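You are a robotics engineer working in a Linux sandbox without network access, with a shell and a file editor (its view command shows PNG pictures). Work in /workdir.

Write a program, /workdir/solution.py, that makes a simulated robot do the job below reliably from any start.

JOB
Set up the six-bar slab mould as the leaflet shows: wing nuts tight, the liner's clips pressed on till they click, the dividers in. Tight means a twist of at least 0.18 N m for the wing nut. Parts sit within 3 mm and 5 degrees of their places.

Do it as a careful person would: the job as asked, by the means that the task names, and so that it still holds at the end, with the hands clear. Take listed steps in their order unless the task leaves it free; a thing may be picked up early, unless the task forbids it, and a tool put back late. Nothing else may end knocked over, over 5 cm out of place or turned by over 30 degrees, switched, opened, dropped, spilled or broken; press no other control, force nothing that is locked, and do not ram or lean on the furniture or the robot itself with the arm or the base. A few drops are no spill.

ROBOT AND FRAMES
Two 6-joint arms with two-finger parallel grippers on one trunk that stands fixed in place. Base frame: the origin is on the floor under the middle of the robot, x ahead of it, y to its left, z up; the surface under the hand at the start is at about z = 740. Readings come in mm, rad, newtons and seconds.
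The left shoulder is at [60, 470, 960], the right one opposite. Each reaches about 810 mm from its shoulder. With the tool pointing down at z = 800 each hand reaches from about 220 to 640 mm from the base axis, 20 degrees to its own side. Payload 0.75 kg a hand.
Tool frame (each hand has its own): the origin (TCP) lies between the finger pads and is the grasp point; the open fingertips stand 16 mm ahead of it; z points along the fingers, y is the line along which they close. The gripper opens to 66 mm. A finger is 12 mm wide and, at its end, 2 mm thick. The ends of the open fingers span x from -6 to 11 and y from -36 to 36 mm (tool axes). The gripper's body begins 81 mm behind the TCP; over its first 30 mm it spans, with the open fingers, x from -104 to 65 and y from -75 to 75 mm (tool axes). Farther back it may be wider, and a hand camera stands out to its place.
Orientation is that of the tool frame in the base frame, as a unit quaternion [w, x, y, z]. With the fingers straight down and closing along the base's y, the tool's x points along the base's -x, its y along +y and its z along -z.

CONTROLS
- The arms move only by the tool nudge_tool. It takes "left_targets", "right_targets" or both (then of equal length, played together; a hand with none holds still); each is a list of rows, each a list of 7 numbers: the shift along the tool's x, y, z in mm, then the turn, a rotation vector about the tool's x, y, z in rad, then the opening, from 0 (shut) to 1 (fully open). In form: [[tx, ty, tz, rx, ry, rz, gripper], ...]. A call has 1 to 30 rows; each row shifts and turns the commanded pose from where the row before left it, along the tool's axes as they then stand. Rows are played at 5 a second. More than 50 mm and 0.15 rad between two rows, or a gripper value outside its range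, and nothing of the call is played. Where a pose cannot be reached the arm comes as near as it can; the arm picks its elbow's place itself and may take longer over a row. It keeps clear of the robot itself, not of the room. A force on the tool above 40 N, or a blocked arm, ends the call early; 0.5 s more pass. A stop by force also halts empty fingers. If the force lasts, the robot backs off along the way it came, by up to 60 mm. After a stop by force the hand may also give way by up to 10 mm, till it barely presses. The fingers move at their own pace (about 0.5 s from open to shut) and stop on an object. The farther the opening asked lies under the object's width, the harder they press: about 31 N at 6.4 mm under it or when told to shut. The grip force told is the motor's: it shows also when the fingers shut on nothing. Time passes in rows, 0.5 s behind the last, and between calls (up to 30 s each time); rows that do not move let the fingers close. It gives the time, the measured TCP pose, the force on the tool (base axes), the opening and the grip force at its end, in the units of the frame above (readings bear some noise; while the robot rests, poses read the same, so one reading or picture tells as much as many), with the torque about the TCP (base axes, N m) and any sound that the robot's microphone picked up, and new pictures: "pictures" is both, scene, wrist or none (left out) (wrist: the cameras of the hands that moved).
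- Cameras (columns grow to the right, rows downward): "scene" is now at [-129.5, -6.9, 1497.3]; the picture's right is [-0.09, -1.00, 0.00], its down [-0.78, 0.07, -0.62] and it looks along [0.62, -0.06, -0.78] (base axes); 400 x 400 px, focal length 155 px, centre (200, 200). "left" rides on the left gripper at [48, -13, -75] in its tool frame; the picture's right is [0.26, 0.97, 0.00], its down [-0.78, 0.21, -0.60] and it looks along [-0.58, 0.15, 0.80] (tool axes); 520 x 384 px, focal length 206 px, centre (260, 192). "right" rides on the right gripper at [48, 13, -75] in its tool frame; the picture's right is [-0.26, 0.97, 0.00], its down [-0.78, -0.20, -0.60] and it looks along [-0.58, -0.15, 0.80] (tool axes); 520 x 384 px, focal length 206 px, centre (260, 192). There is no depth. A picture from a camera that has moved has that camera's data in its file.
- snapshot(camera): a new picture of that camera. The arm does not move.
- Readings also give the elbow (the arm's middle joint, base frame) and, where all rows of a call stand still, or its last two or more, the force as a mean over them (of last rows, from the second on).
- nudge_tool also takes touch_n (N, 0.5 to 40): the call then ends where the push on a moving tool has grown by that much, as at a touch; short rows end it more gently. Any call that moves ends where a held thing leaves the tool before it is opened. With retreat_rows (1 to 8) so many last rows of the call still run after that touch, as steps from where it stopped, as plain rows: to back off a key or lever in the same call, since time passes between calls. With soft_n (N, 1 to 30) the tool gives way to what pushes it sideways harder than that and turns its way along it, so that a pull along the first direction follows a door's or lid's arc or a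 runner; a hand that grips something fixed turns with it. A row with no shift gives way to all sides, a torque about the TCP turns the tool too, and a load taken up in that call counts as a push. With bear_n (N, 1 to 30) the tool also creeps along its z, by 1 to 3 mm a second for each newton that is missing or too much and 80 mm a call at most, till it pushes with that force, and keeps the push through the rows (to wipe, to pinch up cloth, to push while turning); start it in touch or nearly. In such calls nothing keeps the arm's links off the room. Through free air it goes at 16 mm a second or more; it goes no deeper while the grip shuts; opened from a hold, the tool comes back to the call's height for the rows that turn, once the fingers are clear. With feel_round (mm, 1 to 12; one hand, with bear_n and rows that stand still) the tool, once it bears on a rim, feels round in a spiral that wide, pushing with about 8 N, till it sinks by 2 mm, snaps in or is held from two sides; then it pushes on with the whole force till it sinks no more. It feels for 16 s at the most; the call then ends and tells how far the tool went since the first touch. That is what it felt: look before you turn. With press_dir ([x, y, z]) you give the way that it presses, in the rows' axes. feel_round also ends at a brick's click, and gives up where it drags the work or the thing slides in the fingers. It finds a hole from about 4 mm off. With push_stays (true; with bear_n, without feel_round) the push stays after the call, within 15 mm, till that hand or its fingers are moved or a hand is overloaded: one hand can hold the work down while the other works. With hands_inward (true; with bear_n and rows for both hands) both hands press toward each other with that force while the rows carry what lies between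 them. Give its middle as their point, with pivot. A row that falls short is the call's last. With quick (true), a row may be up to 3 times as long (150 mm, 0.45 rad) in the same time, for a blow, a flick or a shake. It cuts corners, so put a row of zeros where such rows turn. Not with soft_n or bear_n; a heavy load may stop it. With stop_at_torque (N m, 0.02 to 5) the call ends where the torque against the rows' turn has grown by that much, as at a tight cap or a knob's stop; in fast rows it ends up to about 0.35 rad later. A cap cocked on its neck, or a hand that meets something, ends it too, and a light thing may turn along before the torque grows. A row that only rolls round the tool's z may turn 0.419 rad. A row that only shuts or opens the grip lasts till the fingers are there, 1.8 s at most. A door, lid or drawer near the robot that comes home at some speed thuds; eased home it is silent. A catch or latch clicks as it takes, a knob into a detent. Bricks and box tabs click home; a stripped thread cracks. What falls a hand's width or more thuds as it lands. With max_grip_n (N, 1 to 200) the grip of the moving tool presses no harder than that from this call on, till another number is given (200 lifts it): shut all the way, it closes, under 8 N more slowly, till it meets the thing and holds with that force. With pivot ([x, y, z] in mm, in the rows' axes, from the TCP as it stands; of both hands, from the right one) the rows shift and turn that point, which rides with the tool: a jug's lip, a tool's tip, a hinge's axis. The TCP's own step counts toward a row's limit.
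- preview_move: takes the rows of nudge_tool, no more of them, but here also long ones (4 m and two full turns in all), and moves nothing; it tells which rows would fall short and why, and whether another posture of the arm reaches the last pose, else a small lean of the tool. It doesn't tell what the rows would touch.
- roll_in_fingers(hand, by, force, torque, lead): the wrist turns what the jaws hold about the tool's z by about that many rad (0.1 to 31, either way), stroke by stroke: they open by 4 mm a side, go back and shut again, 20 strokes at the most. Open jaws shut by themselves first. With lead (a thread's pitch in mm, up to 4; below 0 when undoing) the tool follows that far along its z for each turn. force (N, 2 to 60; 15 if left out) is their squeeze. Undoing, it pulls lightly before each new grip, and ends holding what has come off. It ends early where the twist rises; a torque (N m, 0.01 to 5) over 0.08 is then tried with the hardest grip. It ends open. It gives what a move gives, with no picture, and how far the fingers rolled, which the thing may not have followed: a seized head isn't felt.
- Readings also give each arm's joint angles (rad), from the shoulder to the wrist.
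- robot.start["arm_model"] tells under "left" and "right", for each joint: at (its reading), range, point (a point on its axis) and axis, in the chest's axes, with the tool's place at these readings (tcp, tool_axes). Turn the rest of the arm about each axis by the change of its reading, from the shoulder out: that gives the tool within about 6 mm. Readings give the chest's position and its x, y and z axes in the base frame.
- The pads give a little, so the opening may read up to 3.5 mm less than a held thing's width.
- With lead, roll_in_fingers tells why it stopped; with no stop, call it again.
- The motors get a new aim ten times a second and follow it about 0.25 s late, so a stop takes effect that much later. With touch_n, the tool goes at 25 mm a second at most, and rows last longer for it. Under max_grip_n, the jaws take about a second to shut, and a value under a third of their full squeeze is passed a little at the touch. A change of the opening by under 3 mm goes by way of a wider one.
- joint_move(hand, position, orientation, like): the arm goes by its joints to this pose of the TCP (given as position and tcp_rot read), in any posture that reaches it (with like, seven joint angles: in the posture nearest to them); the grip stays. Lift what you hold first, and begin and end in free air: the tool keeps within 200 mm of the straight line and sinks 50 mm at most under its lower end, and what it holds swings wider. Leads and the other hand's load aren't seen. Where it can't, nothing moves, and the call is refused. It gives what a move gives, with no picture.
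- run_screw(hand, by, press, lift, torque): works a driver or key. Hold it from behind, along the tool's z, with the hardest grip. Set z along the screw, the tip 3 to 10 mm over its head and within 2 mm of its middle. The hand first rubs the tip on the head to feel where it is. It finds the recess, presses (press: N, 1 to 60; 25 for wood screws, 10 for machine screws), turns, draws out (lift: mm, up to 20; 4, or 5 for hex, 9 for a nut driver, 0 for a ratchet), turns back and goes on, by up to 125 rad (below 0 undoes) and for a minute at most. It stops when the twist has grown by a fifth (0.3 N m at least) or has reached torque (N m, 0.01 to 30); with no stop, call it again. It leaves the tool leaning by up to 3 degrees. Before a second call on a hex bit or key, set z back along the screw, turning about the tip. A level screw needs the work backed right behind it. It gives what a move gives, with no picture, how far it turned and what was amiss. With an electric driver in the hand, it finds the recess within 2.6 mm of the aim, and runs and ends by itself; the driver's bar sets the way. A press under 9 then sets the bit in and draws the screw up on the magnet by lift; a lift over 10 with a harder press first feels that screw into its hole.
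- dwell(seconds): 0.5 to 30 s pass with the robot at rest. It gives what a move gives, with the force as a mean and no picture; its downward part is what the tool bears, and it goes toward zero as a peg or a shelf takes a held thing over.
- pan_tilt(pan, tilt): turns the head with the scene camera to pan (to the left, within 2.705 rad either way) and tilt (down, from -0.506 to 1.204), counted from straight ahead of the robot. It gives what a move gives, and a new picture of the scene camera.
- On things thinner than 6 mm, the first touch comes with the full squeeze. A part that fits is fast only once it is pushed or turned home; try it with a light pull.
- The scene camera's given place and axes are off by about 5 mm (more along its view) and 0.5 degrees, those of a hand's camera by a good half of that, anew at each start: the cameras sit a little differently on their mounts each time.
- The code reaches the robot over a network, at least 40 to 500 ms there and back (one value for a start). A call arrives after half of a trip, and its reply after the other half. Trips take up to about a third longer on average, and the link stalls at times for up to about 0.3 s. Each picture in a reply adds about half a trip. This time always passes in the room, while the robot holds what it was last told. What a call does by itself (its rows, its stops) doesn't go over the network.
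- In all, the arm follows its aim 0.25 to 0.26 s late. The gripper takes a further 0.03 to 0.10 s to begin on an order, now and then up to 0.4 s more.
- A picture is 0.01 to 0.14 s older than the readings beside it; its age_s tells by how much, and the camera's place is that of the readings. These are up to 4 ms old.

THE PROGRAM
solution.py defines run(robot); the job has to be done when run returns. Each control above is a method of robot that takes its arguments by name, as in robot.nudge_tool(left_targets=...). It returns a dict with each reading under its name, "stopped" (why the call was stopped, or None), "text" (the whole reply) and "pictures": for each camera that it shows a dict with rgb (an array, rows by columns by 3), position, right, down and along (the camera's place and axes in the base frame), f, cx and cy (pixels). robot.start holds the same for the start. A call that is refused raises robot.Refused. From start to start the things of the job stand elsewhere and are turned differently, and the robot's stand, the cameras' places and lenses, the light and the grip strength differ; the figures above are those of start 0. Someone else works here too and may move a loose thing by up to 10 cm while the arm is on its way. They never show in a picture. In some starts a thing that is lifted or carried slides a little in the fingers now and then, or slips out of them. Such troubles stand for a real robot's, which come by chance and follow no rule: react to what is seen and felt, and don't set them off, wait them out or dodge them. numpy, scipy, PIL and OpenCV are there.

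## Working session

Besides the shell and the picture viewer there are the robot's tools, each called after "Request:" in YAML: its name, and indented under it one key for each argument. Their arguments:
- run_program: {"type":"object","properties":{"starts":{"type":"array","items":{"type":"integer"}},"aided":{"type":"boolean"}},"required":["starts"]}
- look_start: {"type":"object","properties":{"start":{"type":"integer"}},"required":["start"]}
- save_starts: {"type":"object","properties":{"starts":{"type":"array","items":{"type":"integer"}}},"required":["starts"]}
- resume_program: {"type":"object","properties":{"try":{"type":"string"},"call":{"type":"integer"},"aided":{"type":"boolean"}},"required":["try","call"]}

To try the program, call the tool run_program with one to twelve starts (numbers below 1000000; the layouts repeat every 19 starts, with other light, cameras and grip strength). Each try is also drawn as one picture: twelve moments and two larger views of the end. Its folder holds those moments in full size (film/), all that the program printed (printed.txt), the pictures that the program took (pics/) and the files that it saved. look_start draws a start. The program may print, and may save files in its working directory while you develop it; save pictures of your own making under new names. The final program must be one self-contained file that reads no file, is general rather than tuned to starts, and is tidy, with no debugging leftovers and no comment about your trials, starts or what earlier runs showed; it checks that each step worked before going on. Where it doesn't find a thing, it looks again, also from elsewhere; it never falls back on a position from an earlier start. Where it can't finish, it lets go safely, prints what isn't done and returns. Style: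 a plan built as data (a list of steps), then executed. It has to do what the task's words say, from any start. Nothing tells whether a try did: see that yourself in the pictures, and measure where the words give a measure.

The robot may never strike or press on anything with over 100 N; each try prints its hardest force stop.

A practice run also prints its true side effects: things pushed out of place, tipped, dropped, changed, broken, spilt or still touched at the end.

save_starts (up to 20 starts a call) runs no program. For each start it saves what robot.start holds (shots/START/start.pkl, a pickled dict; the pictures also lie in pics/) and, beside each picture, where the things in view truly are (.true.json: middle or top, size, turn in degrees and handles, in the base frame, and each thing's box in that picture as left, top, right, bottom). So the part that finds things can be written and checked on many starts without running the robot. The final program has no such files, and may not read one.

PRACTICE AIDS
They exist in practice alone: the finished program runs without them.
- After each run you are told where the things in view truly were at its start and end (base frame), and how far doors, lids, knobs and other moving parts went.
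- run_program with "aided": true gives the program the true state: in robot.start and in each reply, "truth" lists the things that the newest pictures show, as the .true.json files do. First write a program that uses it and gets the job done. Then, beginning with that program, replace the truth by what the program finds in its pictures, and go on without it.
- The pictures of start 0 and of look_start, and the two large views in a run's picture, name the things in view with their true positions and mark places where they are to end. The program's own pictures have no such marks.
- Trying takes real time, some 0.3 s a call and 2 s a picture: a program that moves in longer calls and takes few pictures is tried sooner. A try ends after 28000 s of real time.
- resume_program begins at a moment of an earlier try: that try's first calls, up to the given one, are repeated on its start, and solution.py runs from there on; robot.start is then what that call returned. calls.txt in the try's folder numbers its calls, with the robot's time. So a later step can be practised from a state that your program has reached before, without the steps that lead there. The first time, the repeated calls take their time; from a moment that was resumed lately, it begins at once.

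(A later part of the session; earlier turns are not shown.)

```bash
cd /workdir && cat src/e_*.py src/f_*.py
```

```text
# ---------------------------------------------------------------- what is known about the scene

ARM_STATES, MAX_PARTS = 24, 18
WOBBLE = spread(0.4, 0.14)  # the part of an arm's error that changes with its posture


class Part:
    """A thing on the table or in a hand; `place` is its pose on the board or in the holder's tool,
    `goal` its pose on the base, and `slack` the covariance of a jump that it may make at any time."""

    def __init__(self, kind, place, slot):
        self.kind, self.place, self.slot = kind, place, slot
        self.holder, self.goal, self.slack = None, None, None
        self.inspected, self.seated, self.misses, self.sightings = False, False, 0, 0

    @property
    def pose(self):
        return self.holder.tool() @ self.place if self.holder else self.place

    @property
    def middle(self):
        return apply(self.pose, self.kind.shape.centre)


class World:
    """The Kalman filter. For each arm it has six states each for the joints' offsets, the shoulder's pose,
    the camera's mount and the wobble; for each part it has six."""

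    def __init__(self, reply, board):
        self.arms = [Arm('left', 1, reply, board), Arm('right', -1, reply, board)]
        self.board, self.parts = Part(BOARD, np.eye(4), None), []
        self.surveyed, self.missing = False, []
        self.covariance = np.eye(2 * ARM_STATES + 6 * MAX_PARTS)
        self.common = np.zeros((len(self.covariance), 6))  # how a motion of the board shows in the states
        for i, arm in enumerate(self.arms):
            arm.slot = i * ARM_STATES
            for k, block_ in enumerate((np.diag((np.array([1, 1, 1, 1.3, 1.3, 4]) * DEGREE) ** 2), spread(2.5, 0.3),
                                        spread((2, 2, 4), 0.35), WOBBLE)):
                self.forget(arm.slot + 6 * k, block_)
            self.common[arm.slot + 6:arm.slot + 12] = adjoint(inverse(arm.base))
        self.covariance += self.common @ spread((14, 10, 2), (0.1, 0.1, 0.9)) @ self.common.T

    def forget(self, slot, covariance):
        states = slice(slot, slot + 6)
        self.covariance[states] = self.covariance[:, states] = 0
        self.covariance[states, states] = covariance

    def add(self, kind, pose, covariance):
        taken = {part.slot for part in self.parts}
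        slot = next(slot for slot in range(2 * ARM_STATES, len(self.covariance), 6) if slot not in taken)
        self.parts.append(Part(kind, pose, slot))
        self.forget(slot, covariance)
        return self.parts[-1]

    def put(self, part, pose, covariance, holder=None):
        """Sets a part's pose anew, on the table or in a hand."""
        if part.holder:
            part.holder.held = None
        part.holder, part.place = holder, inverse(holder.tool()) @ pose if holder else pose
        part.misses, part.slack = 0, None
        if holder:
            holder.held, holder.hold = part, holder.opening
        self.forget(part.slot, covariance)

    def lose(self, part):
        """Forgets a part; it has to be looked for near where it was last."""
        self.put(part, part.pose, np.eye(6))
        self.parts.remove(part)
        self.missing.append(part)
        part.seated = False

    def loosen(self, part, covariance):
        self.covariance[part.slot:part.slot + 6, part.slot:part.slot + 6] += covariance

    def jolt(self):
        """Allows for the loose board, and the mould between its battens, having been pushed a little."""
        mould = np.zeros(self.common.shape)
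        for part in self.parts:
            mould[part.slot:part.slot + 6] = part.seated * adjoint(inverse(part.pose))
        for motion, size in ((self.common, 1.0), (mould, 0.5)):
            self.covariance += motion @ spread((size, size, 0), (0, 0, size / 10)) @ motion.T

    def other(self, arm):
        return self.arms[arm is self.arms[0]]

    def things(self, without=()):
        return [(part.kind.shape, part.pose) for part in [self.board] + self.parts if part not in without]

    def read(self, reply):
        for arm in self.arms:
            before = arm.joints
            arm.read(reply)
            kept = np.exp(-norm((arm.joints - before) * LEVER) / 150)
            states = slice(arm.slot + 18, arm.slot + 24)
            arm.wobble = arm.wobble * kept
            self.covariance[states] *= kept
            self.covariance[:, states] *= kept
            self.covariance[states, states] += (1 - kept ** 2) * WOBBLE

    def tool_motion(self, arm):
        """How the states move the tool, in the board's axes."""
        result = np.zeros((6, len(self.covariance)))
        origins, axes = arm.axes([arm.base @ link for link in arm.links(arm.joints + arm.offsets)])
        result[:, arm.slot:arm.slot + 6] = np.c_[np.cross(origins, axes), axes].T
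        result[:, arm.slot + 6:arm.slot + 12] = adjoint(arm.base)
        result[:, arm.slot + 18:arm.slot + 24] = adjoint(arm.tool())
        return result

    def part_motion(self, part):
        result = self.tool_motion(part.holder) if part.holder else np.zeros((6, len(self.covariance)))
        if part.slot:
            result[:, part.slot:part.slot + 6] = adjoint(part.pose)
        return result

    def seen_motion(self, part, arm):
        """How the states move a part against an arm's camera, in the part's axes."""
        camera = self.tool_motion(arm)
        camera[:, arm.slot + 12:arm.slot + 18] = adjoint(arm.camera())
        return adjoint(inverse(part.pose)) @ (self.part_motion(part) - camera)

    def doubt(self, part):
        """How far, in mm, the rim of a part may lie from where it is believed to be."""
        if not part.slot:
            return 0.0
        variances = np.diag(self.covariance)[part.slot:part.slot + 6]
        return np.sqrt(variances[:3].sum() + variances[3:].sum() * part.kind.shape.radius ** 2 / 2)

    def correct(self, link, information, pull):
        """Kalman update by a measurement of `link @ states`, given in information form."""
        cross = self.covariance @ link.T
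        gain = cross @ inverse(np.eye(len(link)) + information @ link @ cross)
        change = gain @ pull
        self.covariance -= gain @ information @ cross.T
        self.covariance = (self.covariance + self.covariance.T) / 2
        for arm in self.arms:
            offsets, base, mount, wobble = change[arm.slot:arm.slot + ARM_STATES].reshape(4, 6)
            arm.offsets, arm.wobble = arm.offsets + offsets, arm.wobble + wobble
            arm.base, arm.mount = arm.base @ from_vector(base), arm.mount @ from_vector(mount)
        for part in self.parts:
            part.place = part.place @ from_vector(change[part.slot:part.slot + 6])

    def view(self, arm, picture):
        view = View(picture, arm.camera())
        other = self.other(arm)
        view.hide([apply(arm.tool(), solid.points) for solid in arm.shape().solids[:6]]
                  + [apply(other.tool(), solid.points) for solid in other.shape().solids]
                  + [other.cloud(other.joints)[-len(FOREARM_SKIN)::3]])
        if len(arm.tints) < 5:
            arm.tints.append(view.green_tint(self.things()))
        view.tones -= np.median(arm.tints, 0)
        return view

    def measure(self, arm, view, part, others, tries=1):
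        """Fits one part to a view and learns from it."""
        shape, pose = part.kind.shape, part.pose
        link = self.seen_motion(part, arm)
        floor = spread(0.15, 0.15 / shape.radius / DEGREE)
        prior = link @ self.covariance @ link.T + floor
        fit = best_fit([view], shape, pose, prior, others, tries)
        for growth, enough in ((1, 0.8), (9, 0.55)):
            if part.slack is not None and fit and fit.count >= 12 and fit.share < enough:
                wide = best_fit([view], shape, pose, prior + growth * part.slack, others, 6)
                if wide and wide.count > 0.6 * fit.count and wide.share > max(0.55, fit.share + 0.1):
                    note('jump', part.kind.name, fit.share * 100, wide.share * 100, to_vector(inverse(pose) @ wide.pose))
                    self.loosen(part, growth * part.slack)
                    fit, prior = wide, prior + growth * part.slack
        if fit is None or fit.count < 12:
            return None
        if fit.share < 0.5:
            part.misses += fit.count > 25
            return fit
        part.misses, part.sightings, arm.sightings = 0, part.sightings + 1, arm.sightings + 1
        damping = inverse(np.eye(6) + fit.information @ floor)
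        pull = (fit.information + inverse(prior)) @ to_vector(inverse(pose) @ fit.pose)
        self.correct(link, damping @ fit.information, damping @ pull)
        view.camera = arm.camera()
        return fit

    def absorb(self, arm, picture):
        """Learns from a hand's picture, from the best known part to the least known one."""
        view = self.view(arm, picture)
        if not arm.sightings:
            self.measure(arm, view, Part(EMPTY_NEST, np.eye(4), None), [], tries=6)
        for part in sorted([self.board] + self.parts, key=self.doubt):
            self.measure(arm, view, part, self.things([part]))
        return view


class Terrain:
    """Height map of all that stands on the table, the leaflet and the robot's deck, grown by three margins."""
    CELL, CORNER, CELLS = 2.0, np.array([-500.0, -760.0]), (560, 760)
    MARGINS = ((1, 0.0), (2, 3.0), (5, 10.0))  # cells sideways, mm upward

    def __init__(self, world, without=()):
        heights = np.full(self.CELLS, TABLE, np.float32)
        solids = [apply(part.pose, solid.points) for part in [world.board] + world.parts
                  if not part.holder and part not in without for solid in part.kind.shape.solids]
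        for points in sorted(solids, key=lambda points: points[:, 2].max()):
            cells = np.rint((points[:, 1::-1] - self.CORNER[::-1]) / self.CELL * 8).astype(np.int32)
            cv2.fillConvexPoly(heights, cv2.convexHull(cells), float(points[:, 2].max()), shift=3)
        x, y = (self.CORNER[i] + self.CELL * np.arange(self.CELLS[i]) for i in (0, 1))
        leaflet = np.clip((x[:, None] - 180) * 2.2 - 3 * np.maximum(np.abs(y - 10) - 235, 0), TABLE, 270)
        deck = np.where(x[:, None] < world.arms[0].base[0, 3] + 130, 95, TABLE if world.surveyed else 100)
        heights = np.maximum(heights, np.maximum(leaflet, deck).astype(np.float32))
        self.maps = np.array([cv2.dilate(heights, cv2.getStructuringElement(cv2.MORPH_ELLIPSE, (2 * cells + 1,) * 2)) + up
                              for cells, up in self.MARGINS])

    def clearance(self, points, margin):
        """Height of the lowest point over the terrain; `margin` may differ from point to point."""
        cells = np.clip(np.rint((points[..., :2] - self.CORNER) / self.CELL), 0, np.array(self.CELLS) - 1).astype(int)
        return (points[..., 2] - self.maps[margin, cells[..., 0], cells[..., 1]]).min(-1)

    def hand_clearance(self, arm, tools, opening, margin):
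        """The same for a hand at work: its fingers may come closer than its body, and their tips closer still."""
        points = arm.shape(opening).skin(5)
        return self.clearance(apply(tools, points), np.minimum((points[:, 2] < -15) * 1 + (points[:, 2] < -55), margin))


# ---------------------------------------------------------------- moving the arms and looking

SIGHT = turn(1, -0.3)  # the direction in the tool's axes in which a hand's camera sees past the fingers
REST = np.array([0.1, -0.35, 1.75, 0, 1.35, 0])


def grid(*values):
    return [axis.ravel() for axis in np.meshgrid(*values, indexing='ij')]


def effort(change):
    """The size of a change of joint angles, as mm of travel."""
    return np.maximum(norm(change * LEVER), 250 * norm(change[..., 3:]))


def along(stops, top_speed, least_speed):
    """Joint angles along a polyline, in steps that grow to top_speed and shrink again toward its end."""
    marks = np.r_[0, np.cumsum(effort(np.diff(stops, axis=0)) + 1e-6)]
    places = [0.0]
    while places[-1] < marks[-1]:
        places.append(places[-1] + np.clip(min(30 + places[-1], 0.55 * (marks[-1] - places[-1])), least_speed, top_speed))
    places = np.array(places[1:]) * marks[-1] / places[-1]
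    return np.column_stack([np.interp(places, marks, joint) for joint in np.transpose(stops)])


class Mover:
    """Moves the arms clear of things and of each other, and keeps the world up to date."""

    def __init__(self, robot, world):
        self.robot, self.world, self.clicks = robot, world, 0

    def take_in(self, mover, reply):
        """Reads the reply to an arm's move, and notices what has left a hand."""
        self.world.read(reply)
        self.clicks += 'click' in reply['text']
        if reply['stopped']:
            mover.aim = None
        for arm in self.world.arms:
            part = arm.held
            if part and arm.opening < 0.5 * arm.hold:
                self.world.lose(part)
                raise Trouble('the %s slipped out of the fingers' % part.kind.name)

    def sync(self, arm, joints):
        """Goes to joint angles by an absolute move, after which the commanded pose is known."""
        aim = arm.command(joints, arm.joints)
        pose = arm.shoulder @ arm.links(aim)[6]
        try:
            reply = self.robot.joint_move(
                hand=arm.name, position=pose[:3, 3].tolist(), like=np.insert(aim, 2, 0).tolist(),
                orientation=np.roll(Rotation.from_matrix(pose[:3, :3]).as_quat(), 1).tolist())
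        except self.robot.Refused as refusal:
            note('refused', str(refusal), arm.joints, joints, self.world.other(arm).joints)
            raise Trouble('the %s arm refuses a move: %s' % (arm.name, refusal))
        arm.aim = aim
        self.take_in(arm, reply)
        if reply['stopped']:
            raise Trouble('the %s arm was stopped: %s' % (arm.name, reply['stopped']))

    def rows(self, arm, aim, grip):
        """Rows of nudge_tool that take the commanded pose to new joint angles."""
        count = 1
        while True:
            poses = arm.links(np.linspace(arm.aim, aim, count + 1))[6]
            steps = np.array([to_vector(step) for step in inverse(poses[:-1]) @ poses[1:]])
            if norm(steps[:, :3]).max() < 145 and norm(steps[:, 3:]).max() < 0.44:
                arm.aim = aim
                return [step.tolist() + [grip / FULL_OPENING] for step in steps]
            count += 1

    def play(self, arm, path, grip=None, push=0.0, look=False, rest=0, **options):
        """Runs through joint angles, a row for each; `grip` is the opening and `push` a downward force,
        each one number for all rows or one for each. Returns the view if it looks, else the reply."""
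        if arm.aim is None:
            self.sync(arm, arm.joints)
        rows, before = [], arm.joints
        for joints, opening, force in zip(path, np.broadcast_to(arm.grip if grip is None else grip, len(path)),
                                          np.broadcast_to(push, len(path))):
            arm.grip = float(np.clip(opening, 0, FULL_OPENING))
            rows += self.rows(arm, arm.aim if joints is None else arm.command(joints, before, force), arm.grip)
            before = before if joints is None else joints
        rows += [[0.0] * 6 + [arm.grip / FULL_OPENING]] * max(rest, int(look))
        if (norm(np.array(rows)[:, :6].reshape(-1, 2, 3)) > (49, 0.148)).any():
            options['quick'] = True
        for first in range(0, len(rows), 30):
            pictures = dict(pictures='wrist') if look and first + 30 >= len(rows) else {}
            reply = self.robot.nudge_tool(**{arm.name + '_targets': rows[first:first + 30]}, **pictures, **options)
            self.take_in(arm, reply)
            if reply['stopped']:
                raise Trouble('the %s arm was stopped: %s' % (arm.name, reply['stopped']))
        return self.world.absorb(arm, reply['pictures'][arm.name]) if look else reply

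    def roll(self, arm, angle, step, torque):
        """Rolls the wrist alone to a joint angle; tells whether it met this torque on the way."""
        change = angle - arm.aim[5]
        count = int(abs(change) / step) + 1
        rows = [[0, 0, 0, 0, 0, -arm.side * change / count, arm.grip / FULL_OPENING]] * count
        reply = self.robot.nudge_tool(**{arm.name + '_targets': rows}, stop_at_torque=torque)
        arm.aim = np.r_[arm.aim[:5], angle]
        self.take_in(arm, reply)
        return bool(reply['stopped'])

    def look(self, arm):
        return self.world.absorb(arm, self.robot.snapshot(camera=arm.name)['pictures'][arm.name])

    def straight(self, arm, poses, step=20.0, joints=None):
        """Joint angles along straight lines through tool poses, from where the arm is or from `joints`."""
        joints = arm.joints if joints is None else joints
        start, path = arm.tool(joints), []
        for pose in poses:
            change = to_vector(inverse(start) @ pose)
            count = int(max(norm(change[:3]) / step, norm(change[3:]) / 0.12)) + 1
            for k in range(1, count + 1):
                joints, _ = arm.solve(start @ from_vector(change * k / count), joints)
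                path.append(np.clip(joints, JOINT_RANGE[:, 0] - 0.05, JOINT_RANGE[:, 1] + 0.05))
            start = pose
        return path

    def apart(self, cloud, tree, margin):
        """Whether each cloud of points stays a margin away from the points of a tree."""
        return np.isinf(tree.query(cloud, distance_upper_bound=margin)[0]).all(-1)

    def route(self, arm, goal, avoid_other=True):
        """The stops of a free path to joint angles: direct, or with the arm raised from the shoulder on the way."""
        terrain, other = Terrain(self.world), self.world.other(arm)
        tree = cKDTree(other.cloud(other.joints))
        up = -np.eye(6)[1]
        lifts = sorted(product((0, 0.1, 0.22, 0.4, 0.6), repeat=2), key=sum)
        for (margin, gap), (first, last) in product(((2, 40), (1, 18)), lifts):
            stops = [arm.joints] + [arm.joints + first * up] * (first > 0) + [goal + last * up] * (last > 0) + [goal]
            clouds = arm.cloud(along(stops, 14, 14), 8)
            ends = np.minimum(np.arange(len(clouds)), np.arange(len(clouds))[::-1]) < 2
            if (terrain.clearance(clouds, np.where(ends, 0, margin)[:, None]) > 0).all() and (
                    not avoid_other or self.apart(clouds[~ends, ::3], tree, gap).all()
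                    and self.apart(clouds[ends, ::3], tree, 10).all()):
                return stops
        return None

    def follow(self, arm, stops, grip=None, look=False):
        """Goes along a route. Rows cannot steer through a straight wrist, so that stretch goes by the joints."""
        path = along(stops, 50 if arm.held else 80, 18)
        straight = np.flatnonzero(np.abs(path[:, 4]) < 0.25)
        if len(straight) or abs(arm.joints[4]) < 0.25:
            first, last = (straight[0], straight[-1]) if len(straight) else (0, -1)
            if first > 1:
                self.play(arm, path[:first])
            last = min(last + 1, len(path) - 1)
            for index in range(last, first - 1, -4)[::-1]:
                self.sync(arm, path[index])
            path = path[min(last + 1, len(path) - 1):]
        view = self.play(arm, path, grip, look=look)
        if np.abs(arm.joints - stops[-1]).max() > 0.1:
            arm.aim = None
            raise Trouble('the %s arm did not get where it was sent' % arm.name)
        return view

    def park(self, arm):
        stops = self.route(arm, REST)
        if stops is None:
            raise Trouble('the %s arm finds no way back' % arm.name)
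        self.follow(arm, stops)

    def travel(self, arm, goal, **options):
        """Goes to joint angles by a free route; the other arm makes way if it must."""
        stops = self.route(arm, goal)
        if stops is None and self.route(arm, goal, avoid_other=False):
            self.park(self.world.other(arm))
            stops = self.route(arm, goal)
        if stops is None:
            raise Trouble('the %s arm finds no free way' % arm.name)
        return self.follow(arm, stops, **options)

    def viewpoints(self, arm, target, distances):
        """Postures in which the camera faces a point, with their cost and the direction from the point to it."""
        azimuth, slant, roll, distance = grid(np.arange(0, 360, 30) * DEGREE, np.array([8, 25, 40, 55, 68]) * DEGREE,
                                              np.arange(0, 360, 30) * DEGREE, distances)
        rays = frame(None, target) @ turn(2, azimuth) @ turn(1, np.pi + slant) @ turn(2, roll)
        rays[:, :3, 3] -= rays[:, :3, 2] * distance[:, None]
        joints, cost = arm.solve(rays @ inverse(frame(SIGHT[:3, :3], arm.mount[:3, 3])))
        cost = cost + norm((joints - arm.joints) * LEVER) / 300 + 1.5 * (joints[:, 4] < 0.25)
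        within = np.isfinite(cost)
        return joints[within], cost[within], -rays[within, :3, 2]

    def survey(self, arm, spots, distances=(230, 280)):
        """Pictures of spots on the table from above, each in a new posture of the wrist."""
        views, postures = [], []
        for spot in spots:
            joints, cost, directions = self.viewpoints(arm, (*spot, 0), distances)
            cost += 10 * (1 - directions[:, 2])
            for posture in postures:
                cost += 1.5 * np.exp(-norm(joints[:, 3:] - posture[3:]) ** 2)
            postures.append(self.first_free(arm, joints, cost))
            views.append(self.travel(arm, postures[-1], grip=FULL_OPENING, look=True))
        return views

    def first_free(self, arm, joints, cost):
        terrain = Terrain(self.world)
        for index in np.argsort(cost)[:300]:
            if terrain.clearance(arm.cloud(joints[index], 8, FULL_OPENING), 2) > 8:
                return joints[index]
        raise Trouble('the %s hand finds no place to look from' % arm.name)
```

```bash
cd /workdir && cat src/g_*.py src/d_*.py
```

```text
# ---------------------------------------------------------------- finding things

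def map_of(view, image, xs, ys, z):
    """An image laid on the plane at height z; NaN where the plane is out of view or behind the robot."""
    pixels = view.project(np.stack(np.broadcast_arrays(xs[:, None], ys, z), -1))
    return np.where(lookup(view.hidden, pixels, 1.0) > 0.01, np.nan, lookup(image, pixels))


def find_board(picture):
    """The rough pose of the green board, with the pale base on it, from the scene camera."""
    view = View(picture, read_camera(picture))
    view.hidden[view.rgb.max(2) < 45] = 1
    green = np.clip(-view.tones[..., 1] - view.tones[..., 2], -0.3, 1.0)
    pale = np.clip(view.tones[..., 0] - 4.9, 0, 0.4) / 0.4 * (view.tones[..., 2] < -0.15)
    xs, ys = np.arange(100.0, 900, 4), np.arange(-760.0, 760, 4)
    green, pale = (map_of(view, image.astype(np.float32), xs, ys, 749 + z) for image, z in ((green, 0), (pale, BASE_TOP)))
    x, y = np.meshgrid(np.arange(-200.0, 201, 4), np.arange(-480.0, 481, 4), indexing='ij')
    best = (-np.inf,)
    for yaw in np.arange(-8, 9) * DEGREE:
        u, v = x * np.cos(yaw) + y * np.sin(yaw), y * np.cos(yaw) - x * np.sin(yaw)
        score = 0
        for image, inside in ((green, np.minimum(150 - np.abs(u), 425 - np.abs(v))),
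                              (pale, np.minimum(95 - np.abs(u - BASE_X), 145 - np.abs(v)))):
            rim = (np.clip(inside / 4, -1, 1) * (np.abs(inside) < 35)).astype(np.float32)
            level = np.nanmean(np.nanpercentile(image, (30, 97)))
            score = score + cv2.matchTemplate(np.nan_to_num(image - level).astype(np.float32), rim, cv2.TM_CCORR)
        i, j = np.unravel_index(score.argmax(), score.shape)
        best = max(best, (score[i, j], xs[i] + 200, ys[j] + 480, yaw))
    return shift(best[1], best[2], 749) @ turn(2, best[3])


def ramp(values, low, high):
    return np.clip((values - low) / (high - low), 0, 1)


def ground(x, y):
    """The height of the board or the table at a place."""
    return np.where((np.abs(x) < 150) & (np.abs(y) < 425), 0.0, TABLE)


def strangeness(view, usable):
    """How much each pixel differs from the bare board or table around it."""
    board, table = ([solid.points[solid.points[:, 2] == solid.points[:, 2].max()]] for solid in BOARD.shape.solids[:2])
    on_board, result = view.outline(board), np.full(usable.shape, np.inf, np.float32)
    small = view.tones[::4, ::4]
    for region, material in ((on_board, 'green'), (view.outline(table) & ~on_board, 'table')):
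        bare = ((region & usable)[::4, ::4] & (norm(small[..., 1:] - COLOURS[material][0][1:]) < 0.2)).astype(np.float32)
        if bare.sum() > 20:
            usual = middle = np.median(small[bare > 0], 0)
            for width in (0.35, 0.2, 0.12):
                weight = bare * np.exp(-(norm(small - usual) / width) ** 2)
                total, weight = (cv2.GaussianBlur(image, (0, 0), 5) for image in (small * weight[..., None], weight))
                usual = (total + 0.02 * middle) / (weight[..., None] + 0.02)
            distance = norm((view.tones - cv2.resize(usual, tuple(view.size))) * np.float32([1, 1.5, 1.5]))
            result = np.where(cv2.dilate(region.astype(np.uint8), np.ones((9, 9))), np.minimum(result, distance), result)
    return np.where(view.outline(table, -4), result, np.inf)


def evidence(view, kind, things):
    """For each pixel, from 0 to 1, whether it shows the material of a kind; NaN where it shows something known."""
    solids = [apply(pose, solid.points) for shape, pose in things for solid in shape.solids]
    usable = ~view.outline(solids[2:], 2) & (view.hidden == 0)
    warmth, material = view.tones[..., 1] - view.tones[..., 2], MATERIALS[kind.shape.materials[0]]
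    if material == 'wood':
        shown = ramp(warmth, 0.45, 0.85) * (0.3 + 0.7 * ramp(view.tones[..., 0] - np.median(view.tones[..., 0]), -0.35, 0))
    elif material == 'blue':
        shown = ramp(-warmth, 0.3, 0.7)
    elif material == 'white':
        shown = ramp(cv2.morphologyEx(view.tones[..., 0], cv2.MORPH_TOPHAT, np.ones((11, 11))), 0.04, 0.25)
    else:
        strange = strangeness(view, usable)
        shown = ramp(strange, 0.08, 0.3) * ramp(-np.abs(warmth - 0.1), -0.9, -0.6)
        usable &= np.isfinite(strange)
    return np.where(usable, cv2.dilate(shown.astype(np.float32), np.ones((2, 2))), np.nan).astype(np.float32)


def stencil(kind, pose, cell):
    """Weights that add up what lies within the outline of a part's upper half, less what lies round it."""
    size = int((kind.shape.radius + 10) / cell)
    inside, top = np.zeros((2 * size + 1,) * 2, np.uint8), apply(pose, kind.shape.points)[:, 2].max()
    for points in (apply(pose, solid.points) for solid in kind.shape.solids):
        if points[:, 2].max() > 0.45 * top:
            cv2.fillConvexPoly(inside, cv2.convexHull(np.int32((points[:, 1::-1] / cell + size) * 8)), 1, shift=3)
    gap = ndimage.distance_transform_edt(inside == 0) * cell
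    around = (gap > 1.5 * cell) & (gap < 10 + cell)
    return (inside / inside.sum() - around / around.sum()).astype(np.float32)


def agreement(views, clues, xs, ys, z):
    """A map of how far all views agree that there is something at height z."""
    layers = np.array([map_of(view, clue, xs, ys, z) for view, clue in zip(views, clues)])
    total = np.nansum(np.log(0.15 + layers), 0) + 0.7 * np.log(0.3)
    return (np.exp(total / (np.isfinite(layers).sum(0) + 0.7)) - 0.15).astype(np.float32)


def without_lines(image, length):
    """Takes out lines along the board's axes that are so many cells long: edges and shadows."""
    return image - np.maximum(*(ndimage.grey_opening(image, size) for size in ((1, length), (length, 1))))


def guesses(views, kind, things, xs, ys):
    """Poses in an area at which the views agree on the material and outline of a kind, the likeliest first."""
    cell, shares, turns = (1.5, (0.3, 0.85), 12) if kind.small else (2.5, (1.0,), 60)
    xs, ys = (np.arange(low, high, cell, dtype=np.float32) for low, high in (xs, ys))
    floor, clues = ground(xs[:, None], ys), [evidence(view, kind, things) for view in views]
    best, which, poses = np.zeros(floor.shape, np.float32), np.zeros(floor.shape, int), []
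    for rest in list(kind.rests())[:1 if kind.small else 2]:
        height = apply(rest, kind.shape.points)[:, 2].max()
        maps = [np.mean([agreement(views, clues, xs, ys, level + share * height) for share in shares], 0)
                for level in ([floor] if kind.small else [0, TABLE])]
        maps = [without_lines(maps[0], 55)] if kind.small else maps
        for pose in turn(2, np.arange(turns) * np.pi / turns) @ rest:
            matches = [cv2.filter2D(image, -1, stencil(kind, pose, cell), borderType=cv2.BORDER_CONSTANT) for image in maps]
            match = np.where(floor == 0, matches[0], matches[-1])
            which[match > best], best = len(poses), np.maximum(best, match)
            poses.append(pose)
    while best.max() > 0.1:
        i, j = np.unravel_index(best.argmax(), best.shape)
        pose = shift(xs[i], ys[j], floor[i, j]) @ poses[which[i, j]]
        yield pose
        outline = cv2.convexHull(apply(pose, kind.shape.points)[:, 1::-1].astype(np.float32))
        taken = cv2.fillConvexPoly(np.zeros(best.shape, np.uint8), np.int32((outline - (ys[0], xs[0])) / cell), 1)
        best[cv2.dilate(taken, np.ones((11, 11))) > 0] = 0


def best_views(views, points, things, count):
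    """The views that show most of some points, from near by and from different sides."""
    worth, directions = [], []
    for view in views:
        local = apply(inverse(view.camera), points)
        depth = cast(view.camera, things, local[:, :2] / np.maximum(local[:, 2:], 1))[0]
        shown = (lookup(view.hidden, view.pixels(local)[None], 1.0)[0] == 0) & (depth > local[:, 2] - 3) & (local[:, 2] > 20)
        worth.append(shown.mean() ** 2 / norm(local).mean())
        directions.append(unit(view.camera[:3, 3] - points.mean(0)))
    worth, chosen = np.array(worth), []
    while worth.max() > 0 and len(chosen) < count:
        chosen.append(worth.argmax())
        worth *= 1 - 0.5 * np.exp(-(norm(np.array(directions) - directions[chosen[-1]]) / 0.3) ** 2)
        worth[chosen] = 0
    return [views[i] for i in chosen]


def about_middle(kind, pose, covariance):
    """A covariance that is given about a part's middle in the board's axes, in the part's own axes."""
    carry = adjoint(frame(pose[:3, :3].T, kind.shape.centre))
    return carry @ covariance @ carry.T


def overlaps(kind, pose, things):
    """Whether a part at this pose would be inside something else."""
    points = apply(pose, kind.shape.centre + 0.7 * (kind.shape.skin(kind.shape.radius / 5) - kind.shape.centre))
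    for shape, other in things:
        local = apply(inverse(other), points)
        inside = norm(local - shape.centre) < 0.8 * shape.radius if shape.radius < 40 else depth_outside(shape, local) < -1.5
        if inside.mean() > 0.15:
            return True
    return False


def identify(views, kind, guess, things, enough):
    """The best fit of a kind near a guess. It is tried in more and more poses until a share of its edges is `enough`."""
    views = best_views(views, apply(guess, kind.shape.skin(kind.shape.radius / 3)), things, 5)
    middle, fits = apply(guess, kind.shape.centre), []

    def attempt(pose, covariance, tries=1):
        fit = best_fit(views, kind.shape, pose, about_middle(kind, pose, covariance), things, tries)
        if fit and fit.count > 25 and not overlaps(kind, fit.pose, things):
            fits.append(fit)
            fits.sort(key=lambda fit: -fit.share - 0.03 * fit.pose[2, 2])

    if kind.small:
        place = shift(*middle[:2], ground(*middle[:2])) @ turn(2, heading(guess))
        rounds = [[place @ turn(2, yaw * DEGREE) @ rest for yaw in range(0, 360 if number else 180, 45)]
                  for number, rest in enumerate(kind.rests())]
    else:
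        flips = [turn(axis, np.pi) for axis in range(3)] if kind.lying else []
        rounds = [[guess] + [guess @ frame(None, kind.shape.centre) @ flip @ frame(None, -kind.shape.centre) for flip in flips]]
    for poses in rounds:
        for pose in poses:
            attempt(pose, spread((5, 5, 3), (9, 9, 14)) if kind.small else spread((4, 4, 2), 2))
        if fits and fits[0].share >= enough:
            return fits[0]
    for fit in fits[:3]:
        attempt(fit.pose, spread(3, 14) if kind.small else spread(6, 4), 4)
    return fits[0] if fits else None


def find(views, kind, things, area, count):
    """Fits of up to so many parts of a kind that are not among the known things."""
    fits = []
    for guess in islice(guesses(views, kind, things, *area), count + 2 + 6 * kind.small):
        fit = identify(views, kind, guess, things + [(kind.shape, fit.pose) for fit in fits], 0.62)
        fits += [fit] if fit and fit.share > 0.55 else []
        if sum(fit.share > (0.7 if kind is NUT else 0.57) for fit in fits) >= count:
            break
    return sorted(fits, key=lambda fit: -fit.share)[:count]


STOCK = {LONG_WALL: 2, END_WALL: 2, LINER: 1, LONG_DIVIDER: 1, SHORT_DIVIDER: 2, CLIP: 4, NUT: 4}  # the large ones first
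WORK_AREA = np.array([(-200, 240), (-540, 580)])
SURVEY_SPOTS = np.array([(30, 20), (0, 80), (-120, 40), (-120, 200), (-120, 340), (-100, 460), (0, 330), (80, 460),
                         (130, 330), (90, 190)])  # of the left hand; those of the right one are mirrored


class Finder(Mover):
    """Looks for parts."""

    def discover(self, views, kind, area):
        """Notes the parts of a kind that the views show in an area and that are not known yet."""
        wanted = STOCK[kind] - sum(part.kind is kind for part in self.world.parts)
        fits = find(views, kind, self.world.things(), area, wanted) if wanted else []
        for fit in fits:
            note('found', kind.name, fit.share * 100, apply(fit.pose, kind.shape.centre), np.degrees(np.arccos(fit.pose[2, 2])))
            self.world.add(kind, fit.pose, about_middle(kind, fit.pose, spread(1.5, 3 if kind.small else 1)))
        return fits

    def explore(self):
        """Looks over the whole table with both hands; a second time it does so from other places."""
        views = []
        for arm in self.world.arms:
            self.park(self.world.other(arm))
            spots = SURVEY_SPOTS + RANDOM.uniform(-50, 50, SURVEY_SPOTS.shape) * self.world.surveyed
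            views += self.survey(arm, spots * (1, arm.side))
        if min(arm.sightings for arm in self.world.arms) < 3:
            raise Trouble('the hand cameras do not find the board')
        for kind in STOCK:
            self.discover(views, kind, WORK_AREA)
        self.world.surveyed = True

    def circle(self, target, distances, slant, count):
        """Pictures of a point from different sides, by the free hand that gets there best."""
        def ease(arm):
            return np.sort(np.r_[self.viewpoints(arm, target, distances)[1], np.full(100, 20)])[:100].mean()
        arm, terrain = min((arm for arm in self.world.arms if not arm.held), key=ease), Terrain(self.world)
        views = []
        for _ in range(count):
            joints, cost, directions = self.viewpoints(arm, target, distances)
            cost += (np.arccos(directions[:, 2]) / DEGREE - slant) ** 2 / 300
            cost += 5 * (terrain.clearance(target + directions[:, None] * np.arange(30, 140, 6)[:, None], 1) < 0)
            for view in views:
                cost += 5 * np.exp(-(norm(directions - unit(view.camera[:3, 3] - target)) / (slant * DEGREE)) ** 2)
            views.append(self.travel(arm, self.first_free(arm, joints, cost), grip=FULL_OPENING, look=True))
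        return views

    def seek(self, kind, place):
        """Looks for a part round the place where it was last."""
        target = np.r_[np.clip(place[:2], *WORK_AREA.T), 20]
        area = np.clip(target[:2, None] + (-170, 170), WORK_AREA[:, :1], WORK_AREA[:, 1:])
        views = self.circle(target, (240, 300), 25, 4)
        self.discover(views, kind, area)

    def inspect(self, part):
        """Makes sure from close by how a small part lies."""
        views = self.circle(part.middle, (140, 180), 40, 2)
        fit = identify(views, part.kind, part.pose, self.world.things([part]), 0.88)
        note('inspect', fit and (fit.share * 100, apply(fit.pose, part.kind.shape.centre).round(), (heading(fit.pose) / DEGREE).round(), np.degrees(np.arccos(fit.pose[2, 2])).round()), truth_of(ROBOT, part.kind, part.middle))
        if fit is None or fit.share < 0.55:
            self.world.lose(part)
            raise Trouble('the %s is not where it was' % part.kind.name)
        self.world.put(part, fit.pose, about_middle(part.kind, fit.pose, spread(1.5, 3)))
        part.inspected = True


# ---------------------------------------------------------------- one arm

FULL_OPENING = 66.0
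UPPER_ARM, FOREARM, HAND_LENGTH = np.hypot(60, 300), 300.0, 200.0
JOINT_RANGE = np.array([[-1.2, 2.2], [-1.7, 1.21], [0.1, 2.9], [-2.9, 2.9], [-1.75, 2.0], [-2.98, 2.98]])
SAG = np.array([0, 2.65, 2.0, 19, 7, 0]) * 1e-3  # rad for each N m of weight
FRICTION = np.array([6, 4.5, 3, 1, 1, 3]) * 1e-3  # rad that a joint trails its command
FRICTION_BY_LOAD = np.array([0, 1, 1, 0, 0, 0]) * 1e-3
LEVER = np.array([500, 500, 400, 120, 200, 80])  # roughly how far the hand moves for one rad of each joint
FOREARM_SKIN = rod(0, 0, 42, (0, FOREARM), 'black').skin(20)


def read_pose(reply, name):
    return frame(Rotation.from_quat(np.roll(reply[name + '_tcp_rot'], -1)).as_matrix(), reply[name + '_position'])


def read_camera(picture):
    axes = np.column_stack([picture[axis] for axis in ('right', 'down', 'along')])
    return frame(Rotation.from_matrix(axes).as_matrix(), picture['position'])


class Arm:
    """Kinematics of an arm, with what has been learnt about its errors."""

    def __init__(self, name, side, reply, board):
        self.name, self.side = name, side
        self.shoulder = shift(60, 470 * side, 960)
        self.base = inverse(board) @ self.shoulder
        self.offsets, self.wobble = np.zeros(6), np.zeros(6)
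        self.held, self.grasp, self.hold, self.grip = None, None, 0.0, FULL_OPENING
        self.sightings, self.tints = 0, []
        self.read(reply)
        self.mount = inverse(self.shoulder @ self.links(self.joints)[6]) @ read_camera(reply['pictures'][name])
        self.aim = None  # the joint angles of the commanded pose, while they are known

    def links(self, joints):
        """Frames of the six joints and of the tool, from the shoulder."""
        pose, frames = np.eye(4), []
        for i, link in enumerate((0, 0, (60, 0, 300), (0, 0, FOREARM), 0, 0)):
            angle = joints[..., i]
            pose = pose @ frame(None, link) @ (turn(1, angle) if i in (1, 2, 4) else turn(2, -self.side * angle))
            frames.append(pose)
        return frames + [pose @ shift(z=HAND_LENGTH)]

    def axes(self, frames):
        """A point on each joint's axis, and its direction."""
        return (np.array([pose[:3, 3] for pose in frames[:6]]),
                np.array([pose[:3, 1] if i in (1, 2, 4) else -self.side * pose[:3, 2] for i, pose in enumerate(frames[:6])]))

    def read(self, reply):
        """Takes the joint angles from a reply, refined by its finer reading of the tool's place."""
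        joints = np.delete(reply[self.name + '_joint angles'], 2)
        frames = self.links(joints)
        origins, axes = self.axes(frames)
        jacobian = np.cross(axes, frames[6][:3, 3] - origins).T
        miss = reply[self.name + '_position'] - apply(self.shoulder, frames[6][:3, 3])
        self.joints = joints + jacobian.T @ np.linalg.solve(jacobian @ jacobian.T + 300 ** 2 * np.eye(3), miss)
        self.opening = reply[self.name + '_grip_width']
        self.twist = reply[self.name + '_ft_torque'] @ frames[6][:3, 2]

    def tool(self, joints=None):
        joints = self.joints if joints is None else joints
        return self.base @ self.links(joints + self.offsets)[6] @ from_vector(self.wobble)

    def camera(self):
        return self.tool() @ self.mount

    def solve(self, poses, near=None):
        """Joint angles for tool poses, and how awkward they are: infinitely so out of reach."""
        poses = inverse(self.base) @ poses @ inverse(from_vector(self.wobble))
        wrist = poses[..., :3, 3] - HAND_LENGTH * poses[..., :3, 2]
        distance, bend = norm(wrist), np.arctan2(60, 300)
        yaw = np.arctan2(wrist[..., 1], wrist[..., 0])
        shoulder = np.arctan2(norm(wrist[..., :2]), wrist[..., 2]) - bend - np.arccos(
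            np.clip((UPPER_ARM ** 2 + distance ** 2 - FOREARM ** 2) / (2 * UPPER_ARM * distance), -1, 1))
        elbow = bend + np.arccos(np.clip((distance ** 2 - UPPER_ARM ** 2 - FOREARM ** 2) / (2 * UPPER_ARM * FOREARM), -1, 1))
        rest = inverse(turn(2, yaw) @ turn(1, shoulder + elbow)) @ poses
        choices = np.stack([np.stack([
            -self.side * yaw, shoulder, elbow, -self.side * np.arctan2(s * rest[..., 1, 2], s * rest[..., 0, 2]),
            s * np.arccos(np.clip(rest[..., 2, 2], -1, 1)),
            -self.side * np.arctan2(s * rest[..., 2, 1], -s * rest[..., 2, 0])], -1) for s in BOTH]) - self.offsets
        room = np.minimum(choices - JOINT_RANGE[:, 0], JOINT_RANGE[:, 1] - choices).min(-1)
        cost = (np.maximum(distance - 570, 0) / 20) ** 2 + 3 * np.exp(-(choices[..., 4] / 0.25) ** 2)
        cost = cost + 0.15 * choices[..., 3] ** 2 + np.exp(-np.maximum(room, 0) / 0.1)
        cost = np.where((room > 0) & (distance < 603), cost, np.inf)
        flipped = np.argmin(cost if near is None else norm((choices - near)[..., :5]), axis=0) == 1
        return np.where(flipped[..., None], choices[1], choices[0]), np.where(flipped, cost[1], cost[0])

    def weight(self, joints, push=0.0):
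        """Torque about each joint, in N m, of gravity and of pushing down with so many newtons."""
        frames = self.links(joints)
        point = apply(self.held.place, self.held.kind.shape.centre) if self.held else (0, 0, 16)
        masses = [(1, 0.8, (42, 0, 210)), (2, 0.75, (0, 0, 195)), (6, 0.9, (-8, 0, -110)),
                  (6, (self.held.kind.mass if self.held else 0.0) - push / 9.81, point)]
        origins, axes = self.axes(frames)
        return sum((np.cross(apply(frames[link], centre) - origins, -9.81e-3 * mass * Z) * axes).sum(1)
                   * (np.arange(6) <= link) for link, mass, centre in masses)

    def command(self, joints, before, push=0.0):
        """The command that brings the soft joints from `before` to `joints`."""
        weight = self.weight(joints, push)
        way = np.clip((joints - before) * LEVER / 0.3, -1, 1)
        return joints - SAG * weight + way * (FRICTION + FRICTION_BY_LOAD * np.abs(weight))

    def shape(self, opening=None):
        return hand_shape(round(self.opening if opening is None else opening), self.side)

    def cloud(self, joints, step=12, opening=None):
        """Points on the hand, on what it holds and on the forearm."""
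        points = self.shape(opening).skin(step)
        if self.held:
            points = np.vstack([points, apply(self.held.place, self.held.kind.shape.skin(step))])
        frames = self.links(joints + self.offsets)
        return np.concatenate([apply(self.base @ frames[6], points), apply(self.base @ frames[2], FOREARM_SKIN)], -2)
```

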